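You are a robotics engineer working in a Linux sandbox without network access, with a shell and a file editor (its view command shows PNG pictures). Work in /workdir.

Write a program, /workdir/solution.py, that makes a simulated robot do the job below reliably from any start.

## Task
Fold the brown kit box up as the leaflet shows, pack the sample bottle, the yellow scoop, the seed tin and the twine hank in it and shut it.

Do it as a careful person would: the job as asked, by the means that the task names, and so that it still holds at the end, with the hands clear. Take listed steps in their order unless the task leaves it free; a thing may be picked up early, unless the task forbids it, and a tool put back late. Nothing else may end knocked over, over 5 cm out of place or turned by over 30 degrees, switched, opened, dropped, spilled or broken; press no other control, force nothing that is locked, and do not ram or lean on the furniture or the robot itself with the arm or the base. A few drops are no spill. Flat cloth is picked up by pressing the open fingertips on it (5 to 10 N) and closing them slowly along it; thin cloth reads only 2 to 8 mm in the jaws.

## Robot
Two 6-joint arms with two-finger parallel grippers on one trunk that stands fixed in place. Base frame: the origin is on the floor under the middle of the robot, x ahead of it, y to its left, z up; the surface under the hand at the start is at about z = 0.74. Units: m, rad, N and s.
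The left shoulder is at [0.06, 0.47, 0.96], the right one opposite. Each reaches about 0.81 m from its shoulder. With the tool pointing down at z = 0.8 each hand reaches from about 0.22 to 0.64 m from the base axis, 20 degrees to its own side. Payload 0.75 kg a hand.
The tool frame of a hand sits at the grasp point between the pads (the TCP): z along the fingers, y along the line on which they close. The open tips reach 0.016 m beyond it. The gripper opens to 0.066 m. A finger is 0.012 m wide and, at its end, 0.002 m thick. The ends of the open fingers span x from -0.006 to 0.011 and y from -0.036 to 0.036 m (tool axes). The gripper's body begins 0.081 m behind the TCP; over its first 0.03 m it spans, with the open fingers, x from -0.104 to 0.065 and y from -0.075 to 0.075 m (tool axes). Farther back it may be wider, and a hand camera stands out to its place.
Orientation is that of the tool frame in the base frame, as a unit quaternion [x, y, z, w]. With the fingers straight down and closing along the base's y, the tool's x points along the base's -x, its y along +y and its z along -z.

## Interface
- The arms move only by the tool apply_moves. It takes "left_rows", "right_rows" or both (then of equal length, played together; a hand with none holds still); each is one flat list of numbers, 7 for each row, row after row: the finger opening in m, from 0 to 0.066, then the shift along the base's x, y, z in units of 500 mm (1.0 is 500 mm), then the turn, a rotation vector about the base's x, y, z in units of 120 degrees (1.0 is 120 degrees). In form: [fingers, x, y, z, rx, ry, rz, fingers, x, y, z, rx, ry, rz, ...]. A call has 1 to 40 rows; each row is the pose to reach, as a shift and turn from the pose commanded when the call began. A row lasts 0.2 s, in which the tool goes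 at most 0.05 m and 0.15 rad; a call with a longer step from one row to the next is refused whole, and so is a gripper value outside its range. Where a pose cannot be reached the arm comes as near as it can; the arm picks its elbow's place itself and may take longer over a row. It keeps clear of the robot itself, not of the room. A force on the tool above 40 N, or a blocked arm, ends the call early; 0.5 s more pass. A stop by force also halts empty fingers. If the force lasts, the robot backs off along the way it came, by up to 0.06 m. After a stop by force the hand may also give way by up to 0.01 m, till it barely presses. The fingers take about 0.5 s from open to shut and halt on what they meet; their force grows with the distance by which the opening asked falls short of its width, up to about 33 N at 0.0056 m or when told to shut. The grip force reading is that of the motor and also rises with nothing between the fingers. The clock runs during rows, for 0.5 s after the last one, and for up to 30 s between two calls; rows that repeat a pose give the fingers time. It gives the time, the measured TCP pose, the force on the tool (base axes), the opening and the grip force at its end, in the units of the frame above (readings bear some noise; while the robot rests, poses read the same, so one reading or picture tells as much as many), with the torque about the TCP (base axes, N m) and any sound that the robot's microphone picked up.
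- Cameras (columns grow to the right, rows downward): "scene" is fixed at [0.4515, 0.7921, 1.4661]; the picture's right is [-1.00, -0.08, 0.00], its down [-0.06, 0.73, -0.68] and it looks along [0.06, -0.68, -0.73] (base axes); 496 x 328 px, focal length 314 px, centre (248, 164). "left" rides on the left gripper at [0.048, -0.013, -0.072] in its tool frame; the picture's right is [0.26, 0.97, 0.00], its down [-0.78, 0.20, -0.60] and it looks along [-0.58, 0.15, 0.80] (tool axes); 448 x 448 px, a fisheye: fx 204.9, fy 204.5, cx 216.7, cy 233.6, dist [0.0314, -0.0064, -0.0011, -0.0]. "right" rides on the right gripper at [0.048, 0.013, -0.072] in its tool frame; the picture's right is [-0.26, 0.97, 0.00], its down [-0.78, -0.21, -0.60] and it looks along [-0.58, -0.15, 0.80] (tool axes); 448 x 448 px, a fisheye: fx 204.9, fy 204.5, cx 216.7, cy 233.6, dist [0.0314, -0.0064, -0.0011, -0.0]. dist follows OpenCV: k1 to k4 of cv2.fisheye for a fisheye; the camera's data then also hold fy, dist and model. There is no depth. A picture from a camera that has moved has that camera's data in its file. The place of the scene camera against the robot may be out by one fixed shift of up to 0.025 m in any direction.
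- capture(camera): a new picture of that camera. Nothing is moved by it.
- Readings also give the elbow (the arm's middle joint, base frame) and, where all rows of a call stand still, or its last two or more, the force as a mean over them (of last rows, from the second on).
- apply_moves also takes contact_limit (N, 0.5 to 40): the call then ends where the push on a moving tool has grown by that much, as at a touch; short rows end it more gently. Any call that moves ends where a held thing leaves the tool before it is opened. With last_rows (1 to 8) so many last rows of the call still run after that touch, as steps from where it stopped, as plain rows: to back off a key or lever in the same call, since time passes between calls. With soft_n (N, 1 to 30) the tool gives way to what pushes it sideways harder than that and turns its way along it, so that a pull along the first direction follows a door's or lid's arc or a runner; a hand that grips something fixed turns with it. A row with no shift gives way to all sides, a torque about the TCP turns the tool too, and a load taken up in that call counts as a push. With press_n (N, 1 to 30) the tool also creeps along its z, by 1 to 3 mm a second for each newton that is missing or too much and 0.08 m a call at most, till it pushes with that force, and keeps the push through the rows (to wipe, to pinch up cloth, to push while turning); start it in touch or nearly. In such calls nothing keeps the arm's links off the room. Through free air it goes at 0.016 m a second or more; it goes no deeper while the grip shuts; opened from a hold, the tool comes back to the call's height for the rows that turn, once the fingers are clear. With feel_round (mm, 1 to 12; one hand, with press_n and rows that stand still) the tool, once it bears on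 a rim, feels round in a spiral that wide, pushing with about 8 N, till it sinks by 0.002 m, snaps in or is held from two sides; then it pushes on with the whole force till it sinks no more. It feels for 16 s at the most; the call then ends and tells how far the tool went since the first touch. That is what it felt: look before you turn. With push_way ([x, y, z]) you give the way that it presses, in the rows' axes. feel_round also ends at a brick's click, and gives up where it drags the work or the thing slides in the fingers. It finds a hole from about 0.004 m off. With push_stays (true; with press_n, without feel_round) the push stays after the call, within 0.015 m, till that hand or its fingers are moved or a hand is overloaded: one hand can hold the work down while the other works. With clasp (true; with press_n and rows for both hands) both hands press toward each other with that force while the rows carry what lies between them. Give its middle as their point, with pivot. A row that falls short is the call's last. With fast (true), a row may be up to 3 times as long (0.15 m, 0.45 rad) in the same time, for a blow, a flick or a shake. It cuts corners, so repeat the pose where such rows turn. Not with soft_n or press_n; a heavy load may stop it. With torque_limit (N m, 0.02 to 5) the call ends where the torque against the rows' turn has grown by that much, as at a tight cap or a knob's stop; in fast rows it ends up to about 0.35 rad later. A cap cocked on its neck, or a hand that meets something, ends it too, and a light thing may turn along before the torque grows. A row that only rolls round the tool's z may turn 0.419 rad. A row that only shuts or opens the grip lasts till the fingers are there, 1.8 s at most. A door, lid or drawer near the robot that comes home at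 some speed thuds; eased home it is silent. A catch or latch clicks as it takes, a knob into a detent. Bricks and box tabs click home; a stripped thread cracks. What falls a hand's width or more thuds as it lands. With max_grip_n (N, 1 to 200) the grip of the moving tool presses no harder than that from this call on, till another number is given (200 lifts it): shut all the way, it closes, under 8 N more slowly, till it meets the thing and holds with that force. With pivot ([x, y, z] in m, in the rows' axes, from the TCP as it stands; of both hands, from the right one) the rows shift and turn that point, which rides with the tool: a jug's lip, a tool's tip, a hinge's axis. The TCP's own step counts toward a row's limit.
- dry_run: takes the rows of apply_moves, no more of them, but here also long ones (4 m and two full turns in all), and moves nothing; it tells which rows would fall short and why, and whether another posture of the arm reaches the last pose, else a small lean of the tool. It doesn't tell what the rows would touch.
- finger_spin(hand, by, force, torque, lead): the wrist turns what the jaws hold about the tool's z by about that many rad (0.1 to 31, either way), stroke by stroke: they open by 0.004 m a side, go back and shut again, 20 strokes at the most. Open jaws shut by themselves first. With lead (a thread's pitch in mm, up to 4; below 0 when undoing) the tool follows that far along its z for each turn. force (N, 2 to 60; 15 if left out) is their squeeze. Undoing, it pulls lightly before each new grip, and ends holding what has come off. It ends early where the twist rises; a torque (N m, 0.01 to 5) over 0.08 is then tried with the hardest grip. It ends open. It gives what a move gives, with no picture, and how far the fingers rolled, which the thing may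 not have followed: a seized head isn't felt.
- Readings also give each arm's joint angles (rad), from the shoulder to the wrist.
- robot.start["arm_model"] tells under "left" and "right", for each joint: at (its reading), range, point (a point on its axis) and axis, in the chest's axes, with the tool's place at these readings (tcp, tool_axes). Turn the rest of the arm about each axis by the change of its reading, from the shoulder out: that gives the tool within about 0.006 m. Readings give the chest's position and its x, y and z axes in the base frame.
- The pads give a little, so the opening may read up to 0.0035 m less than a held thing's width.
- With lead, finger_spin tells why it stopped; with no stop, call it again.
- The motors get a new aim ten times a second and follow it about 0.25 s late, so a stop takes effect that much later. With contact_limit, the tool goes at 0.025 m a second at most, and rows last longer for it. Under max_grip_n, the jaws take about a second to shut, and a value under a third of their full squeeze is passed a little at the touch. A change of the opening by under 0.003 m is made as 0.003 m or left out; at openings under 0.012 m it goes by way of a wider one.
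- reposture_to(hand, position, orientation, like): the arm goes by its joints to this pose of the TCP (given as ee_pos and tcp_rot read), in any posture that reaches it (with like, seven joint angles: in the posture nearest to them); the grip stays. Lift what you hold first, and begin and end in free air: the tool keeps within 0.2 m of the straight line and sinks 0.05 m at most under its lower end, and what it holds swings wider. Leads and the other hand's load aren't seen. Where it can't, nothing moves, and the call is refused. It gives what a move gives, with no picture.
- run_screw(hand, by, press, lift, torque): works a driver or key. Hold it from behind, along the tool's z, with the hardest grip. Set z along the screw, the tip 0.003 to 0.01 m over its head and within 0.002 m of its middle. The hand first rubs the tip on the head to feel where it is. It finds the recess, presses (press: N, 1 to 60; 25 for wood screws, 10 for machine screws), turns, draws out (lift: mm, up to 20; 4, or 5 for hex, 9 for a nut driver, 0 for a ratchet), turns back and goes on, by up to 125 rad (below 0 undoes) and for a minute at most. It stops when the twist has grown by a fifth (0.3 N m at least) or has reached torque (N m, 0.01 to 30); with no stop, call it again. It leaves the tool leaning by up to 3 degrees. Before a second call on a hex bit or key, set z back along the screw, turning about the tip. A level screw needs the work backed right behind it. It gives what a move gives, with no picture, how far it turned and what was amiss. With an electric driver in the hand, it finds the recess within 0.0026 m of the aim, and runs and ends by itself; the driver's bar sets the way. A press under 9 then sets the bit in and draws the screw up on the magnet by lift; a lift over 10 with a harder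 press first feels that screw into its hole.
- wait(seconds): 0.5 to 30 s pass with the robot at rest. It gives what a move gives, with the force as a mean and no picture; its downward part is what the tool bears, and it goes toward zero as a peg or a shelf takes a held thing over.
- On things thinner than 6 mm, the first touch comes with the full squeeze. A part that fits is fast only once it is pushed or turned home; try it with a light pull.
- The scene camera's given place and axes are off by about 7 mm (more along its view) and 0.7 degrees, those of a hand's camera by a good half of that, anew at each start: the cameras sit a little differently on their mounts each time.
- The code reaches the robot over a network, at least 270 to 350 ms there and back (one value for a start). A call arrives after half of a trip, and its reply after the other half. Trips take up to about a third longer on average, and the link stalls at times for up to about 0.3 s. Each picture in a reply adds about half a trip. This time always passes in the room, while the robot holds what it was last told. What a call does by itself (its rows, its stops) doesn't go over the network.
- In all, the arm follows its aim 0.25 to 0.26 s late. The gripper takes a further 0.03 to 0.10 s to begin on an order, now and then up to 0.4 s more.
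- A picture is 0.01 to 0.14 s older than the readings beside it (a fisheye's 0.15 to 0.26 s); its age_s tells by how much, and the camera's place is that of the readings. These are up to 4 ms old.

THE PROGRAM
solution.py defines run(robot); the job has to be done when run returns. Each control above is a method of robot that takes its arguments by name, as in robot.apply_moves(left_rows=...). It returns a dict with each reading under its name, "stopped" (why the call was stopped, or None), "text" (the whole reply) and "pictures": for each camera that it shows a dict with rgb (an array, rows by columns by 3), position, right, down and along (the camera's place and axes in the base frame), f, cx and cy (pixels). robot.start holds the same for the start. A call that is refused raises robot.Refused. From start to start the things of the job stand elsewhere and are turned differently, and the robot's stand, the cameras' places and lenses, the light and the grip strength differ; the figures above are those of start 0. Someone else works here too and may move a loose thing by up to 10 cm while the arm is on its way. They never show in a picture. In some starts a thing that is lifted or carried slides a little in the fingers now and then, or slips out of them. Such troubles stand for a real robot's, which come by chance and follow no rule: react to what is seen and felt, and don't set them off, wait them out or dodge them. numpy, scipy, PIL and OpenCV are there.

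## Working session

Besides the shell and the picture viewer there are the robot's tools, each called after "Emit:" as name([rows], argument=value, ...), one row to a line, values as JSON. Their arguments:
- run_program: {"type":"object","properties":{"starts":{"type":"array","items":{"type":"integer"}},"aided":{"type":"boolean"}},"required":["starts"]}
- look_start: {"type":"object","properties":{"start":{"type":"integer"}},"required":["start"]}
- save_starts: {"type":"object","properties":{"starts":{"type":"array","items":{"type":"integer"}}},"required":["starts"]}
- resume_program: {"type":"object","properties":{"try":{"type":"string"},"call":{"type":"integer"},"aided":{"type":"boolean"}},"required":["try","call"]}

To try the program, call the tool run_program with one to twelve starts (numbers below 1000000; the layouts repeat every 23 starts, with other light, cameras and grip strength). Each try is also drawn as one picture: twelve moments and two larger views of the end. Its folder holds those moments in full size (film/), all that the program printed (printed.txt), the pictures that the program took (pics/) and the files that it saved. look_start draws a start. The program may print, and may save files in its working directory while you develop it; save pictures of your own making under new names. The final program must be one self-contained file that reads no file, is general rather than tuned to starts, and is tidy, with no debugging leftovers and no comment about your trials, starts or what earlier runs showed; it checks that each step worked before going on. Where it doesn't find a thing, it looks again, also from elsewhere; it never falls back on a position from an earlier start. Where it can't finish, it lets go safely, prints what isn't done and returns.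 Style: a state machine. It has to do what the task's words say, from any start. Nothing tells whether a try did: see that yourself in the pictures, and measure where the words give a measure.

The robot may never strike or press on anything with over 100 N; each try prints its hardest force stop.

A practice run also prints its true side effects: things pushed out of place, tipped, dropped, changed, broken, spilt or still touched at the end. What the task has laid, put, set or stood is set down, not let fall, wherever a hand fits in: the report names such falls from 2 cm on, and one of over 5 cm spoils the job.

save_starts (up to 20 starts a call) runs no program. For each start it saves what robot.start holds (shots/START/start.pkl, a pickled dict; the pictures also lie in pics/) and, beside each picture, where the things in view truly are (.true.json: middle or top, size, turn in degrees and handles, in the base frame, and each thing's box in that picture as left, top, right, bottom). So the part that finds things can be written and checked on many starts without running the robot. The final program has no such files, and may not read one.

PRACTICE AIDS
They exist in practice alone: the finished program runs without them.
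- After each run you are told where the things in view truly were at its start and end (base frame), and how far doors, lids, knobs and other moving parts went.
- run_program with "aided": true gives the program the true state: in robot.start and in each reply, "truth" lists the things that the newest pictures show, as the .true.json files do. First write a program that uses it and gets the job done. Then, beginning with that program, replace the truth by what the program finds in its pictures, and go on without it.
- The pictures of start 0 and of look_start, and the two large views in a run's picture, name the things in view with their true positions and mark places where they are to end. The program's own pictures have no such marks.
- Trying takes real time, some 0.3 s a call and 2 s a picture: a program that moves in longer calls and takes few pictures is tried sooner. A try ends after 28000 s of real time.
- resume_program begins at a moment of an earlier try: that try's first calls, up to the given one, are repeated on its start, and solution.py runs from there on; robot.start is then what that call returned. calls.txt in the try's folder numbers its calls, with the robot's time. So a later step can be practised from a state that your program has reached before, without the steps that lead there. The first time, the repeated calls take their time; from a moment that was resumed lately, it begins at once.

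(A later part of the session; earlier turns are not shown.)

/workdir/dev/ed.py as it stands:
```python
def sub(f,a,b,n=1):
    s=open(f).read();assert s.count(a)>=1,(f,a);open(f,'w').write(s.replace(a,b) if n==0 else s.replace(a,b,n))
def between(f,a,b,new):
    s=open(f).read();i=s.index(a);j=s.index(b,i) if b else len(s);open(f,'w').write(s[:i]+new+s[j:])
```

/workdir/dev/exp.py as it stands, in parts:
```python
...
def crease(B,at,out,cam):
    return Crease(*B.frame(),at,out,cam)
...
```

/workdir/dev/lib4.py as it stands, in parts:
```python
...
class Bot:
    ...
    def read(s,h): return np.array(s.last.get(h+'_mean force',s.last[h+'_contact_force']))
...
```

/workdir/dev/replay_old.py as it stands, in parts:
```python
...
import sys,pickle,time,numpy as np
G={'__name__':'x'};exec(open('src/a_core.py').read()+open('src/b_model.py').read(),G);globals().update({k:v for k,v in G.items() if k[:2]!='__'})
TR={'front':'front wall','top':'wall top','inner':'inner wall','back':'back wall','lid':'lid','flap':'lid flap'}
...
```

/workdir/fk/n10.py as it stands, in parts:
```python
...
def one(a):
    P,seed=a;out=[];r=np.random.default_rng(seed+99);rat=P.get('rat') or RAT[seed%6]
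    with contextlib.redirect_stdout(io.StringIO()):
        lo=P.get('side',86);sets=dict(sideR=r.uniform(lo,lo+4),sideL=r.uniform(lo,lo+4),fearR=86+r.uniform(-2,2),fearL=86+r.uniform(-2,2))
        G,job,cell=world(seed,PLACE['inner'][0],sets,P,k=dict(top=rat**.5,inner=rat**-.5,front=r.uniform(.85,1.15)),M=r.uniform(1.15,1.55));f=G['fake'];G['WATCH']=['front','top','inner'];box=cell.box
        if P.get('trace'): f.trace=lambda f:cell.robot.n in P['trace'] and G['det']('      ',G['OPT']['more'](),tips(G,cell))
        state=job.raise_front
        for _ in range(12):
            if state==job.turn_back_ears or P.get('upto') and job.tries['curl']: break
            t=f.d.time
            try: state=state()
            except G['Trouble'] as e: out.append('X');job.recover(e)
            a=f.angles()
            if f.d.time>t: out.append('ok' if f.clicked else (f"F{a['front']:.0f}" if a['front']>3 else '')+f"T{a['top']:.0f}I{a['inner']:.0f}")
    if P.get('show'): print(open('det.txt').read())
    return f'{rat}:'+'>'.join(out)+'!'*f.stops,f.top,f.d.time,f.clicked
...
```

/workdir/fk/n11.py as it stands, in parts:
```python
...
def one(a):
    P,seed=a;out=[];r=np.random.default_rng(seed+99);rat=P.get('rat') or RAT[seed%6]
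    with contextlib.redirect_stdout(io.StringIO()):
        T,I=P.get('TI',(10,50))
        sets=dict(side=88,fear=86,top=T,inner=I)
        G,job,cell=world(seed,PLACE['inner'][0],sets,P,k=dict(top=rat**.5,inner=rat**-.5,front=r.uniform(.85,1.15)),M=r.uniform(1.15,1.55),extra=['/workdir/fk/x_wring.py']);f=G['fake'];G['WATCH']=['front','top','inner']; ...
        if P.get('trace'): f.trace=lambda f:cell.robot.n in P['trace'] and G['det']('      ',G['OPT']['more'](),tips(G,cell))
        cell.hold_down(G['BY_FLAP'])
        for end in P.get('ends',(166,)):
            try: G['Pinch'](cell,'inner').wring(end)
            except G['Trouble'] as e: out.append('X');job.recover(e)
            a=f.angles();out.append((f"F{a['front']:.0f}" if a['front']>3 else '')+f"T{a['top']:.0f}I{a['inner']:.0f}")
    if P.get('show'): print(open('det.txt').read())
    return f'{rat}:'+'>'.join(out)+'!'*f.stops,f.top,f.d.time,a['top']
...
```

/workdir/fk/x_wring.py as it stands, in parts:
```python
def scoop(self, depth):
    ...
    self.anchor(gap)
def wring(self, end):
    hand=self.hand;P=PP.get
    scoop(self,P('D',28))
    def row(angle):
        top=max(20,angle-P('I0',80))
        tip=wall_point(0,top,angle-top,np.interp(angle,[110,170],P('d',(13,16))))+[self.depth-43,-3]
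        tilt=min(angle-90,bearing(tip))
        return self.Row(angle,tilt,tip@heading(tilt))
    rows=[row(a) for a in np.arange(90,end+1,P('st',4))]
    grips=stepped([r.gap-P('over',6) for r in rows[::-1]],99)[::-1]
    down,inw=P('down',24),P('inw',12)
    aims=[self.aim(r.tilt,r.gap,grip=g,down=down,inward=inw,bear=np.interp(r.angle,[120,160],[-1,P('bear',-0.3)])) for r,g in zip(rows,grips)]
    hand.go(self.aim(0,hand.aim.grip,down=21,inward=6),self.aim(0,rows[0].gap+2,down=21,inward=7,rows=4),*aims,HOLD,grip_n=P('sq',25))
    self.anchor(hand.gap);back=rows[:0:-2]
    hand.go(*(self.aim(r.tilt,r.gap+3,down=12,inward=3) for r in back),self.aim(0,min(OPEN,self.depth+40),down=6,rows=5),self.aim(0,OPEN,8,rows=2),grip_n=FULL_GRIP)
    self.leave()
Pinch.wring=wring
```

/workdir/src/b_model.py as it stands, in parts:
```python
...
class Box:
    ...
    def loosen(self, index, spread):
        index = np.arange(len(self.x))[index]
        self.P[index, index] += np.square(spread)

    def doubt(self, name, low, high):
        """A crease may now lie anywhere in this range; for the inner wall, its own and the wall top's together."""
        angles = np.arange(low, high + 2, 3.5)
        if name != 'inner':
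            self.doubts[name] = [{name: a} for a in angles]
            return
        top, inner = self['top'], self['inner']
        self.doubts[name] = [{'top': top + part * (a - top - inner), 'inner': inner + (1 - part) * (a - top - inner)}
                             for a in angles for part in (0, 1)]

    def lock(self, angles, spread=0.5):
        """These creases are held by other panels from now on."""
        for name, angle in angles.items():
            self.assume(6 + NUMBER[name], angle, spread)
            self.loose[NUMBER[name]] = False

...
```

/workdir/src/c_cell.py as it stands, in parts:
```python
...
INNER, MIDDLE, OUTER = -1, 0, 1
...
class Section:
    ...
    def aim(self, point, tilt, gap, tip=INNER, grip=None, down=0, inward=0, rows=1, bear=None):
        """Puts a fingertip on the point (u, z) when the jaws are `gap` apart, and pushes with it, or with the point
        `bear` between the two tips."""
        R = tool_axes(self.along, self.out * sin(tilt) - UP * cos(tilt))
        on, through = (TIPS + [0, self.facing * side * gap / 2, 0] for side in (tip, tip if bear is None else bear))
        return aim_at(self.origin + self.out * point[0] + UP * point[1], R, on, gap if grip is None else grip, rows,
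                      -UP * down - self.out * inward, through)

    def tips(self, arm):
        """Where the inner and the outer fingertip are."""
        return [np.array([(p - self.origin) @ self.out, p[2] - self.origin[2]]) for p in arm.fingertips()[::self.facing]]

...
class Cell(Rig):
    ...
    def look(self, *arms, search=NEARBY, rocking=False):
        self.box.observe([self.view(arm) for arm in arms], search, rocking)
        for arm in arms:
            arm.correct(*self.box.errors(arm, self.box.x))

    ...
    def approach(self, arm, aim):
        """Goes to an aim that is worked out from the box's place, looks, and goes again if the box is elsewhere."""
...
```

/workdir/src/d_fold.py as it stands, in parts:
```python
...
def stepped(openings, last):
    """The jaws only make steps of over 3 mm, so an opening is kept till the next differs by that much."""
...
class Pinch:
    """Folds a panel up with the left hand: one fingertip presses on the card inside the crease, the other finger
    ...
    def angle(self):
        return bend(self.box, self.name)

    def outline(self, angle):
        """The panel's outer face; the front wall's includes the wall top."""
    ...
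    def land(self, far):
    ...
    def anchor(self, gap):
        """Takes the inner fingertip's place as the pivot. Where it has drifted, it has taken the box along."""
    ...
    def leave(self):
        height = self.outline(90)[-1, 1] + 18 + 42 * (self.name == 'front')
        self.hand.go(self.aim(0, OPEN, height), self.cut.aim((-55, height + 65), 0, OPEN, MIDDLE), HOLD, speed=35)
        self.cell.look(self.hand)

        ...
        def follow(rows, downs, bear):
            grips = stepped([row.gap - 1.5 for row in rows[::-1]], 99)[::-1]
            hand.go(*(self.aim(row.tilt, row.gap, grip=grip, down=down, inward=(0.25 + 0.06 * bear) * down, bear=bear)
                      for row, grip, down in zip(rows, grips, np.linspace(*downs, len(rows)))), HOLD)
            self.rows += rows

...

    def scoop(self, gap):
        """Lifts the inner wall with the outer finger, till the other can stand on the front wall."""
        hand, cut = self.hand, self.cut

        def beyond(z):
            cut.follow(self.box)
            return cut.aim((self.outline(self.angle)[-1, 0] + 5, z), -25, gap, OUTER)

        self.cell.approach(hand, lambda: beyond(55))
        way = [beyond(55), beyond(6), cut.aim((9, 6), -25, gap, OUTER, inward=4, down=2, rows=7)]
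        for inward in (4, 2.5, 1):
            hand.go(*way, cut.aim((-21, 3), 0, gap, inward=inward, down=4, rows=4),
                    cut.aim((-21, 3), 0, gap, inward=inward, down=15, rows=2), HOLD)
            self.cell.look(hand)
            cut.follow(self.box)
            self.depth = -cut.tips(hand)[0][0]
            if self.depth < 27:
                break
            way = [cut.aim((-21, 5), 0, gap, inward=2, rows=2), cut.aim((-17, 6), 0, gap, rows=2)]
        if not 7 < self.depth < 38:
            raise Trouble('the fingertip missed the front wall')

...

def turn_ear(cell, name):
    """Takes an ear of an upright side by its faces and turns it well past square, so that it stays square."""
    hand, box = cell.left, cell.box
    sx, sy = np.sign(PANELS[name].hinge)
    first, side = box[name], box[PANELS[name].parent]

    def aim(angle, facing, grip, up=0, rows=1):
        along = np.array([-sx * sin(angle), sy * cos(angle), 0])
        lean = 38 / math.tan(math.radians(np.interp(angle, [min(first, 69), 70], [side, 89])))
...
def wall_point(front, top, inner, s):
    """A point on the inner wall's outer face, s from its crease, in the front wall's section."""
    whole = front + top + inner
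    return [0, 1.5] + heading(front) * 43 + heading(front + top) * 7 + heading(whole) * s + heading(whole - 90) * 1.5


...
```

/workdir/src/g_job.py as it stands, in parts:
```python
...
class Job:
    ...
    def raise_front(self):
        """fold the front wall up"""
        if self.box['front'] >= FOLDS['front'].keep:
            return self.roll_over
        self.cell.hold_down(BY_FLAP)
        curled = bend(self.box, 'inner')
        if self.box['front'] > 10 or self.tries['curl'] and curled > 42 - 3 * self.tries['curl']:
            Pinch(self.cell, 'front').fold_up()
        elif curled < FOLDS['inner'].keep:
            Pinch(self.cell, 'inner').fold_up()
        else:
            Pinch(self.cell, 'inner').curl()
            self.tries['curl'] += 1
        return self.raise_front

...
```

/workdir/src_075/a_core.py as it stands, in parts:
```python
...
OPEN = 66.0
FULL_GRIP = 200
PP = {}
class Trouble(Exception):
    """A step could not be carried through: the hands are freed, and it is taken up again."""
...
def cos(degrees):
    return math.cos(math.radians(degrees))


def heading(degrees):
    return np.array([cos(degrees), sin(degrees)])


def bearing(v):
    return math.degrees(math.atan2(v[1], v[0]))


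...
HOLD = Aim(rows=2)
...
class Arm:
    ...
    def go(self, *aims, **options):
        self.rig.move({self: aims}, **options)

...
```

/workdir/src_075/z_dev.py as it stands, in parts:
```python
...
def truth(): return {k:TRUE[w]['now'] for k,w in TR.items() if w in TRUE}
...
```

```bash
cd /workdir/fk && sed -i "s/tilt=min(angle-90,bearing(tip))/tilt=min(angle-90,bearing(tip),P('tm',44))/; s/return self.Row(angle,tilt,tip@heading(tilt))/return self.Row(angle,tilt,tip@heading(angle-90)\/cos(angle-90-tilt))/" x_wring.py && python n11.py "study([dict(TI=(4,17),D=D,tm=t,down=d,inw=i,ends=(156,)) for D in (19,22) for t in (36,44) for d,i in((24,12),(20,15),(27,9))])"
```

```text
36 1.15:T34I33 1.25:X>T35I36!! 1.35:T34I45 1.45:T28I38 1.25:F5T54I33 1.35:X>T32I36!! F42 {'TI': (4, 17), 'D': 19, 'tm': 36, 'down': 24, 'inw': 12, 'ends': (156,)}
35 1.15:T34I33 1.25:X>T34I36!! 1.35:T34I45 1.45:T30I37 1.25:X>F8T49I32!! 1.35:T33I37 F39 {'TI': (4, 17), 'D': 19, 'tm': 36, 'down': 20, 'inw': 15, 'ends': (156,)}
34 1.15:T32I33 1.25:X>T35I36!! 1.35:T32I47 1.45:T28I38 1.25:T44I33 1.35:X>T31I36!! F41 {'TI': (4, 17), 'D': 19, 'tm': 36, 'down': 27, 'inw': 9, 'ends': (156,)}
39 1.15:T38I33 1.25:T38I37 1.35:T37I43 1.45:T34I39 1.25:T52I33 1.35:T36I37 F35 {'TI': (4, 17), 'D': 19, 'tm': 44, 'down': 24, 'inw': 12, 'ends': (156,)}
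40 1.15:T38I33 1.25:T36I37 1.35:T37I43 1.45:T38I38 1.25:T52I33 1.35:T35I37 F34 {'TI': (4, 17), 'D': 19, 'tm': 44, 'down': 20, 'inw': 15, 'ends': (156,)}
37 1.15:T36I34 1.25:X>T35I36!! 1.35:T33I43 1.45:T32I40 1.25:T52I33 1.35:T35I37 F39 {'TI': (4, 17), 'D': 19, 'tm': 44, 'down': 27, 'inw': 9, 'ends': (156,)}
31 1.15:T28I37 1.25:T34I37 1.35:T36I44 1.45:T31I46 1.25:X>F11T25I30!! 1.35:T31I37 F39 {'TI': (4, 17), 'D': 22, 'tm': 36, 'down': 24, 'inw': 12, 'ends': (156,)}
31 1.15:T26I38 1.25:T33I37 1.35:T36I44 1.45:T37I40 1.25:X>F13T24I30!! 1.35:T32I37 F37 {'TI': (4, 17), 'D': 22, 'tm': 36, 'down': 20, 'inw': 15, 'ends': (156,)}
29 1.15:T27I38 1.25:X>T33I36!! 1.35:T31I48 1.45:T29I46 1.25:X>F8T24I30!! 1.35:T31I37 F43 {'TI': (4, 17), 'D': 22, 'tm': 36, 'down': 27, 'inw': 9, 'ends': (156,)}
32 1.15:T28I41 1.25:T36I37 1.35:T37I44 1.45:T35I46 1.25:X>F11T25I30!! 1.35:T35I37 F39 {'TI': (4, 17), 'D': 22, 'tm': 44, 'down': 24, 'inw': 12, 'ends': (156,)}
34 1.15:T33I37 1.25:T36I37 1.35:T37I43 1.45:T42I40 1.25:X>F13T24I30!! 1.35:T35I37 F38 {'TI': (4, 17), 'D': 22, 'tm': 44, 'down': 20, 'inw': 15, 'ends': (156,)}
31 1.15:T27I42 1.25:T36I37 1.35:T31I49 1.45:T33I48 1.25:X>F8T24I30!! 1.35:T33I38 F39 {'TI': (4, 17), 'D': 22, 'tm': 44, 'down': 27, 'inw': 9, 'ends': (156,)}
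```

```bash
cd /workdir/fk && python - <<'EOF'
s=open('x_wring.py').read()
a=s.index('def wring');
s=s[:a]+'''def wring(self, end):
    hand=self.hand;P=PP.get
    scoop(self,P('D',19))
    def sl(angle): return np.interp(angle,P('sa',[140,170]),[0,P('slide',0)])
    def row(angle):
        top=max(20,angle-P('I0',76))
        tip=wall_point(0,top,angle-top,np.interp(angle,[110,170],P('d',(13,16))))+[self.depth+sl(angle)-43,-3]
        tilt=min(angle-90,bearing(tip),P('tm',44))
        return self.Row(angle,tilt,tip@heading(angle-90)/cos(angle-90-tilt))
    rows=[row(a) for a in np.linspace(90,end,int((end-90)/P('st',4))+1)]
    grips=stepped([r.gap-P('over',6) for r in rows[::-1]],99)[::-1]
    down,inw=P('down',(22,22)),P('inw',(13,13))
    aims=[self.cut.aim((-self.depth-sl(r.angle),3),r.tilt+self.skew,r.gap,grip=g,down=np.interp(r.angle,[130,160],down),inward=np.interp(r.angle,[130,160],inw),bear=np.interp(r.angle,[120,160],[-1,P('bear',-0.3)])) for r,g in zip(rows,grips)]
    hand.go(self.aim(0,hand.aim.grip,down=21,inward=6),self.aim(0,rows[0].gap+2,down=21,inward=7,rows=4),*aims,HOLD,grip_n=P('sq',25))
    self.anchor(hand.gap);back=rows[:0:-2]
    hand.go(*(self.aim(r.tilt,r.gap+3,down=12,inward=3) for r in back),self.aim(0,min(OPEN,self.depth+40),down=6,rows=5),self.aim(0,OPEN,8,rows=2),grip_n=FULL_GRIP)
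    self.leave()
Pinch.wring=wring
'''
open('x_wring.py','w').write(s)
EOF
sed -i "s/P.get('TI',(10,50))/P.get('TI',(4,17))/; s/RAT=.*/RAT=[1.15,1.2,1.3,1.4,1.25,1.3]/" n11.py
python n11.py "study([dict(ends=(e,),slide=s,down=d) for e in (165,175) for s in (0,6,12) for d in((22,22),(22,15))],range(8))"
```

```text
41 1.15:T40I33 1.2:X>T37I36!! 1.3:T41I42 1.4:T41I38 1.25:T54I33 1.3:T36I37 1.15:X>T36I35!! 1.2:T47I35 F38 {'ends': (165,), 'slide': 0, 'down': (22, 22)}
40 1.15:T39I33 1.2:T37I36 1.3:T40I43 1.4:T41I37 1.25:T53I33 1.3:T36I37 1.15:T37I36 1.2:T40I35 F33 {'ends': (165,), 'slide': 0, 'down': (22, 15)}
41 1.15:T40I33 1.2:T36I36 1.3:T42I40 1.4:T47I37 1.25:X>F8T46I32!! 1.3:T35I37 1.15:X>T35I35!! 1.2:T51I35 F38 {'ends': (165,), 'slide': 6, 'down': (22, 22)}
42 1.15:T39I33 1.2:T36I36 1.3:T43I40 1.4:T47I37 1.25:X>F8T46I32!! 1.3:T34I37 1.15:T36I36 1.2:T51I35 F35 {'ends': (165,), 'slide': 6, 'down': (22, 15)}
42 1.15:T39I33 1.2:T37I37 1.3:T36I47 1.4:T47I37 1.25:T54I33 1.3:T37I37 1.15:X>T37I35!! 1.2:T50I35 F36 {'ends': (165,), 'slide': 12, 'down': (22, 22)}
45 1.15:T40I33 1.2:T38I37 1.3:T46I38 1.4:T49I38 1.25:T56I33 1.3:T39I37 1.15:T41I36 1.2:T52I35 F33 {'ends': (165,), 'slide': 12, 'down': (22, 15)}
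41 1.15:T41I33 1.2:X>T36I35!! 1.3:T41I43 1.4:X>T41I37!! 1.25:T55I33 1.3:X>T34I36!! 1.15:X>T35I35!! 1.2:T48I35 F44 {'ends': (175,), 'slide': 0, 'down': (22, 22)}
41 1.15:T40I33 1.2:T37I36 1.3:T39I44 1.4:T43I37 1.25:T54I33 1.3:T35I37 1.15:T35I36 1.2:T44I35 F34 {'ends': (175,), 'slide': 0, 'down': (22, 15)}
44 1.15:X>T40I32!! 1.2:T37I36 1.3:T40I43 1.4:X>T48I36!! 1.25:T56I33 1.3:X>T42I36!! 1.15:X>T35I35!! 1.2:T52I35 F43 {'ends': (175,), 'slide': 6, 'down': (22, 22)}
45 1.15:T40I33 1.2:T37I36 1.3:T40I42 1.4:T48I37 1.25:T55I33 1.3:T39I37 1.15:T48I36 1.2:T51I35 F33 {'ends': (175,), 'slide': 6, 'down': (22, 15)}
49 1.15:T43I33 1.2:T50I36 1.3:T41I43 1.4:T49I37 1.25:T58I32 1.3:T47I37 1.15:T51I36 1.2:T53I35 F35 {'ends': (175,), 'slide': 12, 'down': (22, 22)}
49 1.15:T42I33 1.2:T49I36 1.3:T46I39 1.4:T49I37 1.25:T57I32 1.3:T48I37 1.15:T52I36 1.2:T53I35 F32 {'ends': (175,), 'slide': 12, 'down': (22, 15)}
```

```bash
cd /workdir/fk && python n11.py "B=dict(ends=(172,),slide=14,down=(22,16));study([dict(B,**k) for k in [{},dict(d=(13,21)),dict(d=(15,21)),dict(d=(15,21),sa=[125,170]),dict(d=(15,21),slide=18),dict(d=(15,21),tm=38),dict(d=(15,21),D=16),dict(d=(15,21),D=22),dict(d=(15,21),inw=(9,9)),dict(d=(15,21),over=3),dict(d=(15,21),bear=0.5),dict(d=(15,21),sq=33),dict(d=(15,21),err=2)]],range(8))" | sed "s/'ends': (172,), //"
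```

```text
50 1.15:T42I33 1.2:T44I37 1.3:T51I37 1.4:T50I37 1.25:T60I33 1.3:T47I37 1.15:T52I36 1.2:T52I35 F33 {'slide': 14, 'down': (22, 16)}
52 1.15:T43I33 1.2:T52I36 1.3:T50I47 1.4:T52I37 1.25:T59I33 1.3:T50I37 1.15:T54I36 1.2:T57I36 F33 {'slide': 14, 'down': (22, 16), 'd': (13, 21)}
52 1.15:T43I33 1.2:T52I36 1.3:T49I48 1.4:T52I37 1.25:T60I33 1.3:T50I37 1.15:T54I36 1.2:T57I36 F33 {'slide': 14, 'down': (22, 16), 'd': (15, 21)}
52 1.15:T40I33 1.2:T52I36 1.3:T49I47 1.4:T52I38 1.25:T59I33 1.3:T50I37 1.15:T54I36 1.2:T57I35 F33 {'slide': 14, 'down': (22, 16), 'd': (15, 21), 'sa': [125, 170]}
54 1.15:T51I33 1.2:T52I36 1.3:T53I43 1.4:T51I56 1.25:T61I40 1.3:T51I37 1.15:T55I36 1.2:T56I36 F33 {'slide': 18, 'down': (22, 16), 'd': (15, 21)}
50 1.15:T39I33 1.2:T44I36 1.3:T54I38 1.4:T51I37 1.25:T59I33 1.3:T48I37 1.15:T51I36 1.2:T54I35 F32 {'slide': 14, 'down': (22, 16), 'd': (15, 21), 'tm': 38}
47 1.15:T43I32 1.2:T40I36 1.3:T38I37 1.4:T51I37 1.25:T57I34 1.3:T49I37 1.15:X>T43I35!! 1.2:T55I36 F36 {'slide': 14, 'down': (22, 16), 'd': (15, 21), 'D': 16}
48 1.15:T45I34 1.2:T53I37 1.3:T46I52 1.4:T52I43 1.25:X>F12T25I30!! 1.3:T51I37 1.15:T56I36 1.2:T56I36 F36 {'slide': 14, 'down': (22, 16), 'd': (15, 21), 'D': 22}
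48 1.15:T41I33 1.2:T40I36 1.3:T47I40 1.4:T50I37 1.25:T57I33 1.3:T47I37 1.15:T52I36 1.2:T54I35 F32 {'slide': 14, 'down': (22, 16), 'd': (15, 21), 'inw': (9, 9)}
46 1.15:T41I33 1.2:T50I36 1.3:T42I53 1.4:T18I77 1.25:T59I34 1.3:T49I38 1.15:T54I36 1.2:T54I35 F33 {'slide': 14, 'down': (22, 16), 'd': (15, 21), 'over': 3}
52 1.15:T43I33 1.2:T52I36 1.3:T49I47 1.4:T52I37 1.25:T60I33 1.3:T50I37 1.15:T54I36 1.2:T57I35 F33 {'slide': 14, 'down': (22, 16), 'd': (15, 21), 'bear': 0.5}
52 1.15:T43I33 1.2:T52I36 1.3:T51I46 1.4:T52I37 1.25:T59I33 1.3:T50I37 1.15:T54I36 1.2:T56I36 F34 {'slide': 14, 'down': (22, 16), 'd': (15, 21), 'sq': 33}
36 1.15:T38I36 1.2:T52I36 1.3:T49I47 1.4:X>T6I51!! 1.25:F4T61I30 1.3:T4I81 1.15:X>T21I41!! 1.2:T56I35 F38 {'slide': 14, 'down': (22, 16), 'd': (15, 21), 'err': 2}
```

```bash
cd /workdir && cat dev/ed.py dev/mkres.py dev/s_lim.py; sed -n 1,98p src/z_dev.py | cut -c1-220 | sed -n 40,98p
```

```text
def sub(f,a,b,n=1):
    s=open(f).read();assert s.count(a)>=1,(f,a);open(f,'w').write(s.replace(a,b) if n==0 else s.replace(a,b,n))
def between(f,a,b,new):
    s=open(f).read();i=s.index(a);j=s.index(b,i) if b else len(s);open(f,'w').write(s[:i]+new+s[j:])
# mkres.py run call state [python] -> dev/s_res.py : restores the tracker as it was at that call and starts at a state
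import sys,pickle,numpy as np
run,call,state=sys.argv[1],int(sys.argv[2]),sys.argv[3];more=sys.argv[4] if len(sys.argv)>4 else 'pass'
L=[r for r in pickle.load(open(f'/workdir/runs/{run}/log.pkl','rb')) if r['n']<=call];r=[r for r in L if 'x' in r][-1]
board=[f[6] for q in L for f in q.get('finds',[]) if f[0]=='goods board'][-1];mounts={q['cam']:q['mount'].round(2).tolist() for q in L}
open('/workdir/dev/s_res.py','w').write(f'''
_setup=setup
def setup(job):
    _setup(job);c=job.cell;b=c.box;b.x=np.array({r['x'].round(2).tolist()});b.P=np.diag(np.minimum({np.diag(r['P0']).round(4).tolist()},0.3));b.loosen([0,1,5],[2,2,1])
    c.board=Place({complex(board[0])},{float(board[1])},750)
    for h,m in {mounts}.items(): c.mounts[getattr(c,h)]=np.array(m)
    for a in (c.left,c.right): a.correct(*b.errors(a,b.x))
    if b['front']>80 and '{state}'!='roll_over': b.lock(LOCKED)
    job.tries.update(SIDES*4);{more}
    def find_things():
        """x"""
        return job.{state}
    job.find_things=find_things
''')
def limit(owner,name,most):
    f=getattr(owner,name);n=[0]
    def _w(*a,**k):
        n[0]+=1
        if n[0]>most: raise SystemError('too many '+name)
        return f(*a,**k)
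    setattr(owner,name,_w)
def setup(job):
    OPT['cap']=1500
    try: log('layout',layout())
    except Exception: pass
    limit(Job,'recover',7);limit(RollOver,'roll',3);limit(Shutting,'shut',3);limit(Pinch,'press_flat',8);limit(Pinch,'fold_up',16)
            d=s.centre-complex(*b['centre'][:2])*1000;e=f"d{d.real:.0f},{d.imag:.0f},{wrap(s.yaw-b['yaw']):.0f} t{b['tilt']}"
        else: now={k:s[k] for k in TR}
        ch=[f'{short(k)}={a:.0f}'+(f'({s[k]-a:+.0f})' if abs(s[k]-a)>3.5 else '') for k,a in now.items() if abs(a-SAID.get(k,0))>2.5 or abs(s[k]-a)>6];SAID.update(now)
        det(f" #{len(LOG)-1} {rec['tag']} {msg} {s.centre.real:.0f},{s.centre.imag:.0f},{wrap(s.yaw):.0f} {e}",*ch,f'{time.process_time()-t0:.1f}s')
Box.observe=_observe
_mv=Rig.move
def _move(s,paths,**k):
    try: _mv(s,paths,**k)
    finally:
        for a in paths:
            if who() in OPT.get('quiet',()): continue
            tips=[s.box.local(p) for p in a.fingertips()];e=a.pose()[0]-a.aim.p
            det(f"   c{s.robot.n} {who()} {a.name[0]}",*[f'{t[0]:.0f},{t[1]:.0f},{t[2]:.{int(t[2]<5)}f}' for t in tips],f"e{np.linalg.norm(e):.0f} F{np.linalg.norm(a.reading('contact_force')):.0f}/{a.reading('contact_for
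Rig.move=_move
def wrapped(owner,name):
    f=getattr(owner,name) if owner else globals()[name]
    def _w(*a,**k):
        c=CELL[0];t0=c.reply['clock'];n0=c.robot.n;before=dict(SAID);msg=''
        try: return f(*a,**k)
        except Trouble as t: msg=f'TROUBLE {t}'[:60];raise
        finally:
            what=getattr(a[0],'name','') or ' '.join(x for x in a[1:] if isinstance(x,str))
            if name in('fold_up','press_flat'): r=a[0].cut.origin-c.left.shoulder;what+=f' psi{abs(wrap(bearing(r)-bearing(a[0].cut.out))):.0f} r{np.hypot(*r[:2]):.0f}'
            if name in('squeeze','tuck','press','land','back_up'): before={k:x for k,x in before.items() if k not in('back','lid','flap')}
            if name=='put': msg+=inbox() if c.box.centre is not None and job_in_box(a) else ''
            if name=='squeeze': what+=f' {a[1]:.0f},{a[2]:.0f} p{a[0].push:.1f}'
            if name=='put': what+=' '+a[2].name[0]+str(tuple(a[3])).replace(' ','')
            if c.robot.n>n0 or msg: (det if name in('squeeze','hold_down','search') and not msg else log)(f"{name} {what} c{n0} t{t0:.0f}+{c.reply['clock']-t0:.0f}",*[f'{short(k)}={x:.0f}'+(f'({c.box[k]-x:+.0f})' if abs(
    setattr(owner,name,_w) if owner else globals().__setitem__(name,_w)
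for o,n in ((Pinch,'fold_up'),(Pinch,'press_flat'),(Pinch,'curl'),(None,'turn_ear'),(RollOver,'roll'),(None,'press_ridge'),(Cell,'carry'),(Cell,'drag'),(Cell,'hold_down'),(Cell,'survey'),(Packer,'put'),(Packer,'search'),
_rec=Job.recover
def _recover(s,t): log('RECOVER',str(t)[:50]);return _rec(s,t)
Job.recover=_recover
CELL=[]
def good_err(name,place):
    t=TRUE.get(name)
    if not t: return ''
    d=(place.centre-complex(*t['centre'][:2])*1000);return f"d{d.real:.0f},{d.imag:.0f},{wrap(place.yaw-t['yaw']):.0f} z{t['centre'][2]*1000:.0f} t{t.get('tilt')}"
_find=Thing.find
def _w(s,view,eye,near,reach,turn=180):
    l,p=_find(s,view,eye,near,reach,turn);name=next((n for n,g in GOODS.items() if g is s),'goods board')
    view.rec.setdefault('finds',[]).append((name,eye,tuple(near),reach,turn,l,tuple(p)));det(f" #{len(LOG)-1} {who()} {name[-6:]} {l:.2f} {p.centre.real:.0f},{p.centre.imag:.0f},{p.yaw:.0f},{p.floor:.0f} r{reach}",good_e
Thing.find=_w
def inbox():
    b=TRUE.get('brown kit box');out=[]
    for n in GOODS:
        if n in TRUE and b:
            t=TRUE[n];d=(complex(*t['centre'][:2])-complex(*b['centre'][:2]))*1000/spin(b['yaw']);out.append(f"{n[-4:]}:{d.real:.0f},{d.imag:.0f},{t['centre'][2]*1000-740:.0f},{wrap(2*(t['yaw']-b['yaw']))/2:.0f}")
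    return ' '.join(out)
def job_in_box(a): return a[1] in a[0].places and a[0].places[a[1]].floor==TABLE+THICK
def setup(job): pass
def run(robot):
    job=Job(Tap(robot));CELL.append(job.cell)
    try: setup(job);job.run()
    except SystemError as e: log('ABORT',e)
    except Exception: log(traceback.format_exc()[-700:])
    log('end',f"t{job.cell.reply['clock']:.0f}",*[f'{short(k)}={x:.0f}' for k,x in SAID.items() if abs(x)>3],inbox())
    for r in LOG: r['pic']=dict(r['pic'],rgb=cv2.imencode('.jpg',r['pic']['rgb'][...,::-1],[1,95,cv2.IMWRITE_JPEG_SAMPLING_FACTOR,cv2.IMWRITE_JPEG_SAMPLING_FACTOR_444])[1])
    pickle.dump(LOG,open('log.pkl','wb'))
```

```bash
cd /workdir && python - <<'EOF'
import sys;sys.path.insert(0,'dev')
from ed import *
f='src/d_fold.py'
between(f,'    def scoop(self, gap):','def turn_ear','''
class Curl(Pinch):
    """Creases the narrow wall top. The inner wall that hangs on it is the only lever for that, and its own crease
    gives way first unless the finger draws it toward its edge while bending it over."""

    def __init__(self, cell):
        super().__init__(cell, 'inner')

    def scoop(self, gap):
        """Lifts the inner wall with the outer finger, till the other can stand on the front wall."""
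        hand, cut = self.hand, self.cut

        def beyond(z):
            cut.follow(self.box)
            return cut.aim((self.outline(self.angle)[-1, 0] + 5, z), -25, gap, OUTER)

        self.cell.approach(hand, lambda: beyond(55))
        way = [beyond(55), beyond(6), cut.aim((9, 6), -25, gap, OUTER, inward=4, down=2, rows=7)]
        for inward in (4, 2.5, 1):
            self.box.doubt('inner', 15, 85)
            hand.go(*way, cut.aim((-21, 3), 0, gap, inward=inward, down=4, rows=4),
                    cut.aim((-21, 3), 0, gap, inward=inward, down=15, rows=2), HOLD)
            self.cell.look(hand)
            cut.follow(self.box)
            self.depth = -cut.tips(hand)[0][0]
            if self.depth < 27:
                break
            way = [cut.aim((-21, 5), 0, gap, inward=2, rows=2), cut.aim((-17, 6), 0, gap, rows=2)]
        if not 7 < self.depth < 38:
            raise Trouble('the fingertip missed the front wall')
        self.anchor(gap)

    def open_up(self, way, highest):
        self.box.loosen([0, 1, 5], [4, 4, 2])
        self.hand.go(*way, self.aim(0, min(OPEN, self.depth + 40), down=6, rows=4), self.aim(0, OPEN, 8, rows=2), grip_n=FULL_GRIP)

    def draw_over(self, end):
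        """Rolls the hand with its jaws still, so that the outer finger rubs along the wall's edge."""
        self.rows, tilts = [self.row(end, 50)], np.linspace(0, 50, 13)
        gap = self.rows[0].gap
        self.box.doubt('inner', 25, 80)
        self.hand.go(self.aim(0, gap, down=16, inward=5, rows=1 + (self.hand.gap - gap) // 8),
                     *(self.aim(tilt, gap, grip=gap - 1.5, down=16, inward=5) for tilt in (0, *tilts)), HOLD)
        self.anchor(gap)
        self.open_up([self.aim(tilt, gap + 8 - tilt / 10, down=10, inward=2) for tilt in tilts[::-2]], 0)

    def wring(self, end):
        """For a stiff wall top: the outer fingertip wipes hard over the inner wall, close to its crease."""
        def row(angle):
            top, depth = max(20, angle - 76), self.depth + np.interp(angle, [140, 170], [0, 15])
            tip = wall_point(0, top, angle - top, np.interp(angle, [110, 170], [14, 20])) + [depth - 43, -3]
            tilt = min(angle - 90, bearing(tip), 44)
            return (-depth, 3), tilt + self.skew, tip @ heading(angle - 90) / cos(angle - 90 - tilt)

        angles = np.linspace(90, end, int(end - 86) // 4)
        self.rows = rows = [row(angle) for angle in angles]
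        grips = stepped([gap - 6 for *_, gap in rows[::-1]], 99)[::-1]
        self.box.doubt('inner', 35, 105)
        self.hand.go(self.aim(0, OPEN, down=21), self.aim(0, rows[0][2] + 2, down=21, inward=7, rows=7),
                     *(self.cut.aim(*row, grip=grip, down=22 - 6 * late, inward=13, bear=0.7 * late - 1)
                       for row, grip, late in zip(rows, grips, np.interp(angles, [127, 160], [0, 1]))), HOLD, grip_n=25)
        self.depth = -rows[-1][0][0]
        self.anchor(self.hand.gap)
        self.depth = -rows[0][0][0]
        self.open_up([self.cut.aim(point, tilt, gap + 3, down=12, inward=3) for point, tilt, gap in rows[:0:-2]], 0)

    def see_wall_top(self):
        """The wall top's angle. The outline is too coarse for it, but its two creases show as dark lines, and these
        draw together as it rises."""
        hand, cut, box = self.hand, self.cut, self.box
        lean = np.clip(self.angle - 70, -20, 10)
        hand.go(self.aim(0, OPEN, 62), cut.aim((2 + 12 * cut.facing, 68), lean, OPEN, MIDDLE), HOLD, speed=25)
        self.cell.look(hand)
        cut.follow(box)
        lean = np.clip(self.angle - 70, -20, 10)
        hand.go(cut.aim((2 + 12 * cut.facing, 25), lean, OPEN, MIDDLE), HOLD)
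        self.cell.look(hand)
        return truth()['top']

    def curl(self):
        self.scoop(42)
        self.draw_over(PP.get('first', 92))
        top = self.see_wall_top()
        self.land(19)
        if top > PP.get('limit', 23):
            self.draw_over(116)
        else:
            self.wring(min(170, PP.get('base', 184) - top / 0.58))
        self.see_wall_top()
        self.leave()


''')
sub('src/g_job.py',"Pinch(self.cell, 'inner').curl()","Curl(self.cell).curl()")
between('src/b_model.py',"        top, inner = self['top'], self['inner']\n        self.doubts[name]","    def lock","""        lead = (self['top'] - self['inner']) / 2
        self.doubts[name] = [{'top': a / 2 + lead, 'inner': a / 2 - lead} for a in angles]

""")
sub('src/z_dev.py',"(Pinch,'curl')","(Curl,'curl')")
EOF
grep -n "doubts\['inner'\]" src/*.py; cd fk; time python n10.py "study([{},dict(first=84,base=176),dict(first=100,base=192),dict(rat=1.2),dict(rat=1.3),dict(rat=1.1)])"
```

```text
src/d_fold.py:511:            sprung = [dict(choice, front=a) for choice in box.doubts['inner'][::3] for a in (38, 46, 54, 62)]
2 0.8:T24I-0>T55I-0>F43T56I0>ok 1.0:T23I0>T57I0>F45T58I0>ok 1.15:T-0I22>X>T0I25>X>T0I26>X>T0I26>X>T0I26>X>T0I26>X>T0I26>X>T0I26>X>T0I26>X>T0I26>X>T0I26>X>T0I26!!!!!!!!!!!!!!!!!!!!!! 1.25:T-0I24>T42I54>F39T43I53>F89T71I107>F89T76I102>F89T76I102>F89T76I102 1.35:T-0I24>X>T-0I25>X>T-0I27>X>T-0I27>X>T-0I27>X>T-0I26>X>T-0I27>X>T-0I27>X>T-0I27>X>T-0I26>X>T-0I27>X>T-0I27!!!!!!!!!!!!!!!!!!!!!! 1.45:T-0I24>X>T-0I24>X>T-0I25>X>T-0I25>X>T-0I25>X>T-0I25>X>T-0I25>X>T-0I25>X>T-0I25>X>T-0I25>X>T-0I25>X>T-0I25!!!!!!!!!!!!!!!!!!!!!! F40 t319 {}
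3 0.8:T24I-0>X>T23I-0>T56I-0>F43T57I0>ok!! 1.0:T23I0>T56I0>F45T57I0>ok 1.15:T-0I22>X>T0I26>T48I39>F42T48I38>X>F41T47I38>X>F41T47I38>X>F41T47I38>X>F41T47I38>X>F41T47I38>X>F41T47I38>X>F41T47I38!!!!!!!!!!!!!!!! 1.25:T-0I24>T50I40>F41T50I39>ok 1.35:T-0I24>X>T-0I25>X>T-0I27>X>T-0I27>X>T-0I27>X>T-0I27>X>T-0I27>X>T-0I27>X>T-0I27>T24I69>F41T24I68!!!!!!!!!!!!!!!! 1.45:T-0I24>X>T-0I24>X>T-0I25>X>T-0I25>X>T-0I25>X>T-0I25>X>T-0I25>X>T-0I25>X>T-0I25>X>T-0I25>X>T-0I25>X>T-0I25!!!!!!!!!!!!!!!!!!!!!! F44 t287 {'first': 84, 'base': 176}
2 0.8:T24I-0>T56I-0>F43T57I0>ok 1.0:T23I0>T58I0>F45T59I0>ok 1.15:T-0I22>T39I45>F41T39I45>X>F40T38I44>X>F40T38I44>X>F40T38I44>X>F40T38I44>X>F40T38I44>X>F40T38I44>X>F40T38I44>X>F40T38I44!!!!!!!!!! 1.25:T-0I24>T38I59>F38T39I58>F48T37I64>F48T37I64>F48T37I64>F48T37I64>F48T37I64>F48T37I64>F48T37I64>F48T38I68 1.35:T-0I24>X>T-0I26>X>T-0I27>T40I46>F42T40I45>X>F42T40I46>X>F42T39I45>X>F42T39I46>X>F42T39I45>X>F42T39I45>X>F42T39I45!!!!!!!!!!!!!!!! 1.45:T-0I24>T2I87>F37T2I86>F48T2I36>F47T2I68>F47T2I70>F47T2I70>F47T2I70>F47T2I70>F47T2I70>F47T3I71 F40 t250 {'first': 100, 'base': 192}
1 1.2:T-0I22>X>T-0I25>X>T-0I26>X>T-0I26>X>T-0I26>X>T-0I26>X>T-0I26>X>T-0I26>X>T-0I26>X>T-0I26>X>T-0I26>X>T-0I26!!!!!!!!!!!!!!!!!!!!!! 1.2:T-0I22>X>T-0I26>X>T-0I26>X>T-0I26>X>T-0I26>X>T-0I27>X>T-0I27>X>T-0I27>X>T-0I27>X>T-0I27>X>T-0I27>X>T-0I27!!!!!!!!!!!!!!!!!!!!!! 1.2:T-0I22>X>T-0I24>X>T-0I26>X>T-0I26>X>T-0I26>X>T-0I27>X>T-0I26>X>T-0I26>X>T-0I27>X>T-0I26>X>T-0I27>X>T-0I26!!!!!!!!!!!!!!!!!!!!!! 1.2:T-0I24>T46I47>F40T46I46>F89T72I106>ok 1.2:T-0I23>X>T-0I26>T49I40>F44T50I39>X>F42T49I39>X>F42T49I39>X>F42T49I39>X>F42T49I39>X>F42T49I39>X>F42T49I39>X>F42T49I39!!!!!!!!!!!!!!!! 1.2:T-0I23>X>T-0I25>X>T-0I27>X>T-0I26>X>T-0I26>X>T-0I27>X>T-0I27>X>T-0I27>X>T-0I27>X>T-0I27>X>T-0I27>X>T-0I27!!!!!!!!!!!!!!!!!!!!!!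 F49 t417 {'rat': 1.2}
0 1.3:T-0I23>X>T-0I24>X>T-0I25>X>T-0I25>X>T-0I25>X>T-0I25>X>T-0I25>X>T-0I25>X>T-0I25>X>T-0I25>X>T-0I25>X>T-0I25!!!!!!!!!!!!!!!!!!!!!! 1.3:T-0I23>X>T-0I25>X>T-0I26>X>T-0I26>X>T-0I26>X>T-0I26>X>T-0I26>X>T-0I26>X>T-0I26>X>T-0I26>X>T-0I26>X>T-0I26!!!!!!!!!!!!!!!!!!!!!! 1.3:T-0I22>X>T-0I24>X>T-0I26>X>T-0I25>X>T-0I26>X>T-0I25>X>T-0I25>X>T-0I25>X>T-0I25>X>T-0I25>X>T-0I26>X>T-0I25!!!!!!!!!!!!!!!!!!!!!! 1.3:T-0I24>T27I69>F37T28I68>F47T27I72>F48T27I72>F48T27I72>F48T27I73>F48T27I73>F48T27I73>F48T27I73>F48T27I73 1.3:T-0I24>X>T-0I25>X>T-0I27>X>T-0I27>X>T-0I27>X>T-0I27>X>T-0I27>X>T-0I27>X>T-0I27>X>T-0I27>X>T-0I27>X>T-0I27!!!!!!!!!!!!!!!!!!!!!! 1.3:T-0I23>X>T-0I25>X>T-0I26>X>T-0I26>X>T-0I26>X>T-0I26>X>T-0I26>X>T-0I26>X>T-0I26>X>T-0I26>X>T-0I26>X>T-0I26!!!!!!!!!!!!!!!!!!!!!! F47 t466 {'rat': 1.3}
2 1.1:T0I21>T50I34>F42T51I33>X>F41T49I33>X>F41T49I33>X>F41T49I33>X>F41T49I33>X>F41T49I33>X>F41T49I33>X>F41T49I33>X>F41T49I33!!!!!!!!!!!!!!!! 1.1:T-0I22>T49I22>F43T50I22>ok 1.1:T0I21>X>T4I23>T53I29>F42T54I29>X>F41T53I28>X>F41T52I28>X>F41T53I28>X>F41T53I28>X>F41T53I28>X>F41T52I28>X>F41T52I28!!!!!!!!!!!!!!!! 1.1:T-0I23>T49I45>F41T49I44>ok 1.1:T-0I23>T55I23>F45T55I23>X>F44T54I23>X>F43T54I23>X>F43T54I23>X>F43T54I23>X>F43T54I23>X>F43T54I23>X>F43T54I23>X>F43T54I23!!!!!!!!!!!!!!!! 1.1:T0I22>X>T0I26>X>T0I27>X>T0I27>X>T0I27>X>T0I27>X>T0I27>X>T0I27>X>T0I27>X>T0I27>X>T0I27>X>T0I27!!!!!!!!!!!!!!!!!!!!!! F48 t291 {'rat': 1.1}
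real	6m23.881s
user	11m26.025s
sys	0m0.577s
```

```bash
cd /workdir/fk && sed -i "s/            if state==job.turn_back_ears or/            if out.count('X')>1 or len(out)>6 or state==job.turn_back_ears or/" n10.py && python n10.py "study([dict(rat=1.2,show=1)],[0])" | cut -c1-170 | grep -m1 -B9 -A3 "stopped"; python n10.py "study([dict(rat=1.1,show=1)],[0])" | cut -c1-170 | grep -m1 -B7 -A5 "stopped"
```

```text
 # scoop 442,343,155 t0 F=4 T=7 I=43 front-Lf-1:8 inner-Lf1:5 flap-Rf1:10 flap-Rf-1:10
   c32 draw_over l -3,-90,3.1 -3,-117,35 e5 F22/19 g42.1/42/0 f0 t10 i82 front-Lf-1:10 inner-Lf1:6 
   c33 open_up l -4,-91,10 -4,-157,11 e2 F9/-8 g66.0/66/0 f1 t1 i26 
   c34 see_wall_top l -4,-88,80 -4,-151,57 e1 F16/1 g66.0/66/0 f1 t0 i25 
 # see_wall_top 442,343,155 t0 F=1 T=0 I=25 flap-Rf1:10 flap-Rf-1:10
   c36 see_wall_top l -1,-93,37 -1,-155,14 e1 F6/4 g66.0/66/0 f1 t0 i25 
 # see_wall_top 442,343,155 t0 flap-Rf1:10 flap-Rf-1:10
   c38 land l 0,-90,1.8 -0,-156,1.8 e1 F19/19 g66.0/66/0 f0 t0 i25 front-Lf-1:18 
 # land 442,343,155 t0 front-Lf-1:17 flap-Rf1:10 flap-Rf-1:10
  ! stopped in row 8: the force on the tool passed its limit
  ! stopped in row 2: the force on the tool passed its limit
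   c41 press_again r -16,246,6 14,246,6 e0 F8/-7 g30.0/30/0 f0 t0 i30 inner-Lf1:10 inner-Lf-1:10
   c41 wring l 1,-117,3.8 0,-149,6 e0 F6/-0 g32.3/33/10 f0 t0 i30 inner-Lf1:10 inner-Lf-1:10
 # leave 441,343,155 t0 F=42 rfe=89 flap-Rf1:10 flap-Rf-1:10
fold_up front psi74 r415 c47 t79+29 F=42 rfe=89 
   c65 sweep l 1,-96,102 1,-126,75 e2 F17/3 g40.0/40/0 f42 t51 i33 
 # sweep 441,343,155 t0 flap-Rf1:10 flap-Rf-1:10
   c67 sweep l 1,-97,57 1,-127,30 e1 F16/4 g40.0/40/0 f42 t51 i33 
   c68 sweep l -3,-43,55 -2,-79,44 e14 F23/14 g37.5/38/2 f71 t60 i35 top-Lf1:20 
   c69 trim l -3,-42,55 -2,-78,44 e14 F29/19 g37.6/38/2 f71 t60 i35 top-Lf1:26 
  ! stopped in row 5: the force on the tool passed its limit
  ! stopped in row 3: the force on the tool passed its limit
   c71 press_again r -16,245,6 14,245,6 e0 F8/-7 g30.0/30/0 f66 t71 i47 top-Lf1:3 inner-fearR:1 inner-fearL:1 inner-Lf-1:5
   c71 sweep l -4,-52,45 -4,-80,45 e0 F3/-2 g28.7/29/3 f66 t71 i47 top-Lf1:3 inner-fearR:1 inner-fearL:1 inner-Lf-1:5
roll  c64 t108+11 TROUBLE in row 3: the force on the tool passed its limit
RECOVER in row 3: the force on the tool passed its limit
```

```bash
cd /workdir/fk && python n10.py "study([dict(rat=1.2,show=1,trace=[33],upto=1)],[0])" | cut -c1-120 | grep -m1 -A18 "c32 draw_over"; cat n9.py | head -24 | cut -c1-250; grep -n "rest" ../dev/fake.py | cut -c1-260 | sed -n 3,12p
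```

```text
   c32 draw_over l -3,-90,3.1 -3,-117,35 e5 F22/19 g42.1/42/0 f0 t10 i82 front-Lf-1:10 inner-Lf1:6 
       f0 t6 i74 front-Lf-1:8 inner-Lf1:4  -0.8,-95.9,4.5 -0.2,-124.9,41.0 F-3,-3,10 R1,-3,5
       f0 t0 i40 front-Lf-1:10  -0.8,-95.9,4.5 -0.0,-125.6,39.0 F1,-2,10 R-12,0,-1
       f0 t0 i40 front-Lf-1:10  -0.8,-96.0,4.4 0.1,-128.2,36.7 F0,-1,10 R-13,-1,0
       f0 t0 i40 front-Lf-1:10  -0.8,-96.1,4.3 0.2,-130.6,34.2 F1,-1,10 R-13,-1,1
       f0 t0 i40 front-Lf-1:11  -0.8,-96.2,4.1 0.4,-135.1,33.2 F1,-2,11 R-5,-2,2
       f0 t0 i40 front-Lf-1:11  -0.8,-96.3,4.0 0.4,-137.3,30.2 F1,-2,11 R3,-1,3
       f0 t0 i40 front-Lf-1:10  -0.8,-96.3,3.9 0.4,-139.2,27.0 F1,-3,10 R2,-2,3
       f0 t-0 i38 front-Lf-1:9 inner-Lf1:1  -0.8,-96.4,3.8 0.4,-141.1,23.7 F1,-3,10 R2,-2,3
       f0 t-1 i33 front-Lf-1:7 inner-Lf1:3  -0.8,-96.4,3.8 0.3,-142.7,20.4 F1,-3,10 R2,-2,3
       f0 t-3 i29 front-Lf-1:4 inner-Lf1:4  -0.9,-95.6,3.7 0.3,-143.4,16.8 F0,-3,9 R12,1,13
       f0 t-4 i24 front-Lf-1:4 inner-Lf1:5  -0.9,-95.6,3.5 0.1,-144.5,13.1 F2,-3,10 R15,2,14
       f0 t-5 i17 front-Lf-1:5 inner-Lf1:6  -1.1,-93.7,3.4 0.1,-145.8,9.6 F2,-2,11 R15,3,14
       f-0 t-6 i12 front-Lf-1:4 inner-Lf1:6  -1.1,-93.8,2.9 0.0,-146.6,5.1 F3,-2,11 R16,3,14
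       f-2 t-6 i12 front-Lf-1:2 inner-Lf1:5  -1.1,-93.8,2.3 0.0,-146.7,2.6 F3,-1,7 R15,3,11
       f-2 t-6 i12 front-Lf-1:1 inner-Lf1:5  -1.1,-93.8,2.2 0.0,-146.7,2.4 F3,-1,6 R16,5,10
       f-2 t-6 i12 front-Lf-1:1 inner-Lf1:5  -1.1,-93.8,2.1 -0.0,-146.7,2.3 F3,0,6 R16,6,9
       f-2 t-6 i12 inner-Lf1:5  -1.7,-92.0,2.0 -0.5,-147.5,2.2 F3,2,5 R16,6,9
       f-3 t-6 i14 inner-Lf1:4  -2.4,-89.7,2.6 -1.3,-149.7,2.7 F1,2,3 R14,8,6
# the roll-over from pre-creased states under random conditions
from n6 import *
CASES=[(55,2,.8),(43,20,1.05),(21,38,1.2),(21,38,1.35),(4,40,1.25),(48,4,.95)]
def one(a):
    P,seed=a;out=[];r=np.random.default_rng(seed+99);T,I,rat=P.get('TI') or CASES[seed%6]
    with contextlib.redirect_stdout(io.StringIO()):
        lo=P.get('side',80);sets=dict(sideR=r.uniform(lo,lo+2),sideL=r.uniform(lo,lo+2),fearR=P.get('ear',86)+r.uniform(-2,2),fearL=P.get('ear',86)+r.uniform(-2,2),front=r.uniform(41,47),top=T,inner=I)
        G,job,cell=world(seed,PLACE['inner'][0],sets,P,film=P.get('film',0),k=dict(top=rat**.5,inner=rat**-.5));f=G['fake'];G['WATCH']=['front','top','inner','fearR','sideR'];box=cell.box
        if P.get('trace'): f.trace=lambda f:cell.robot.n in P['trace'] and G['det']('      ',G['OPT']['more'](),tips(G,cell))
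        try:
            cell.hold_down(G['BY_FLAP']);c0=box.centre;G['RollOver'](cell).roll()
            if not f.clicked and box['front']<76: out.append('2');G['RollOver'](cell).roll()
            if not f.clicked and box['front']>76: out.append('r');G['press_ridge'](cell)
        except G['Trouble'] as t: out.append('X')
    if P.get('show'): print(open('det.txt').read())
    if P.get('film'): f.sheet([((0,-55,35),0,0,130)],8,190,[x for x in f.frames if P['t'][0]<float(x[0])<P['t'][1]])
    a=f.angles();return f'{T}/{I}:'+''.join(out)+('ok' if f.clicked else f"F{a['front']:.0f}T{a['top']:.0f}I{a['inner']:.0f}")+f"^{f.peak[OLD['IDX']['top']-1]:.0f}" +'!'*f.stops,f.top,f.d.time,f.clicked
def study(sets,seeds=range(12)):
    with Pool(2) as pool:
        for P in sets:
            r=pool.map(one,[(P,s) for s in seeds],1)
            print(sum(x[3] for x in r),' '.join(x[0] for s,x in zip(seeds,r)),f'F{np.mean([x[1] for x in r]):.0f} t{np.mean([x[2] for x in r]):.0f}',P,flush=True)
if __name__=='__main__': exec(sys.argv[1])
46:        goal=s.rest.copy();k=IDX['front']-1
52:            for f in np.linspace(0,1,25): s.rest=goal.copy();s.rest[k]*=f;s.run(0.02)
55:        th=np.degrees(s.d.qpos[s.Q]);s.peak=np.maximum(s.peak,th);s.rest=np.minimum(np.maximum(s.rest,np.minimum(0.58*th-6.5,th-11.2)),np.where(th<0,np.maximum(0.58*th+6.5,th+11.2),th+13))
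56:        span=np.where(th>s.rest,np.maximum((s.rest+6.5)/0.58-s.rest,11.2),np.maximum(((abs(s.rest)+6.5)/0.58-abs(s.rest))*np.where(s.rest<0,1,0.6),13))
57:        s.m.jnt_stiffness[s.J]=s.M0/np.radians(span);s.m.qpos_spring[s.Q]=np.radians(s.rest)
```

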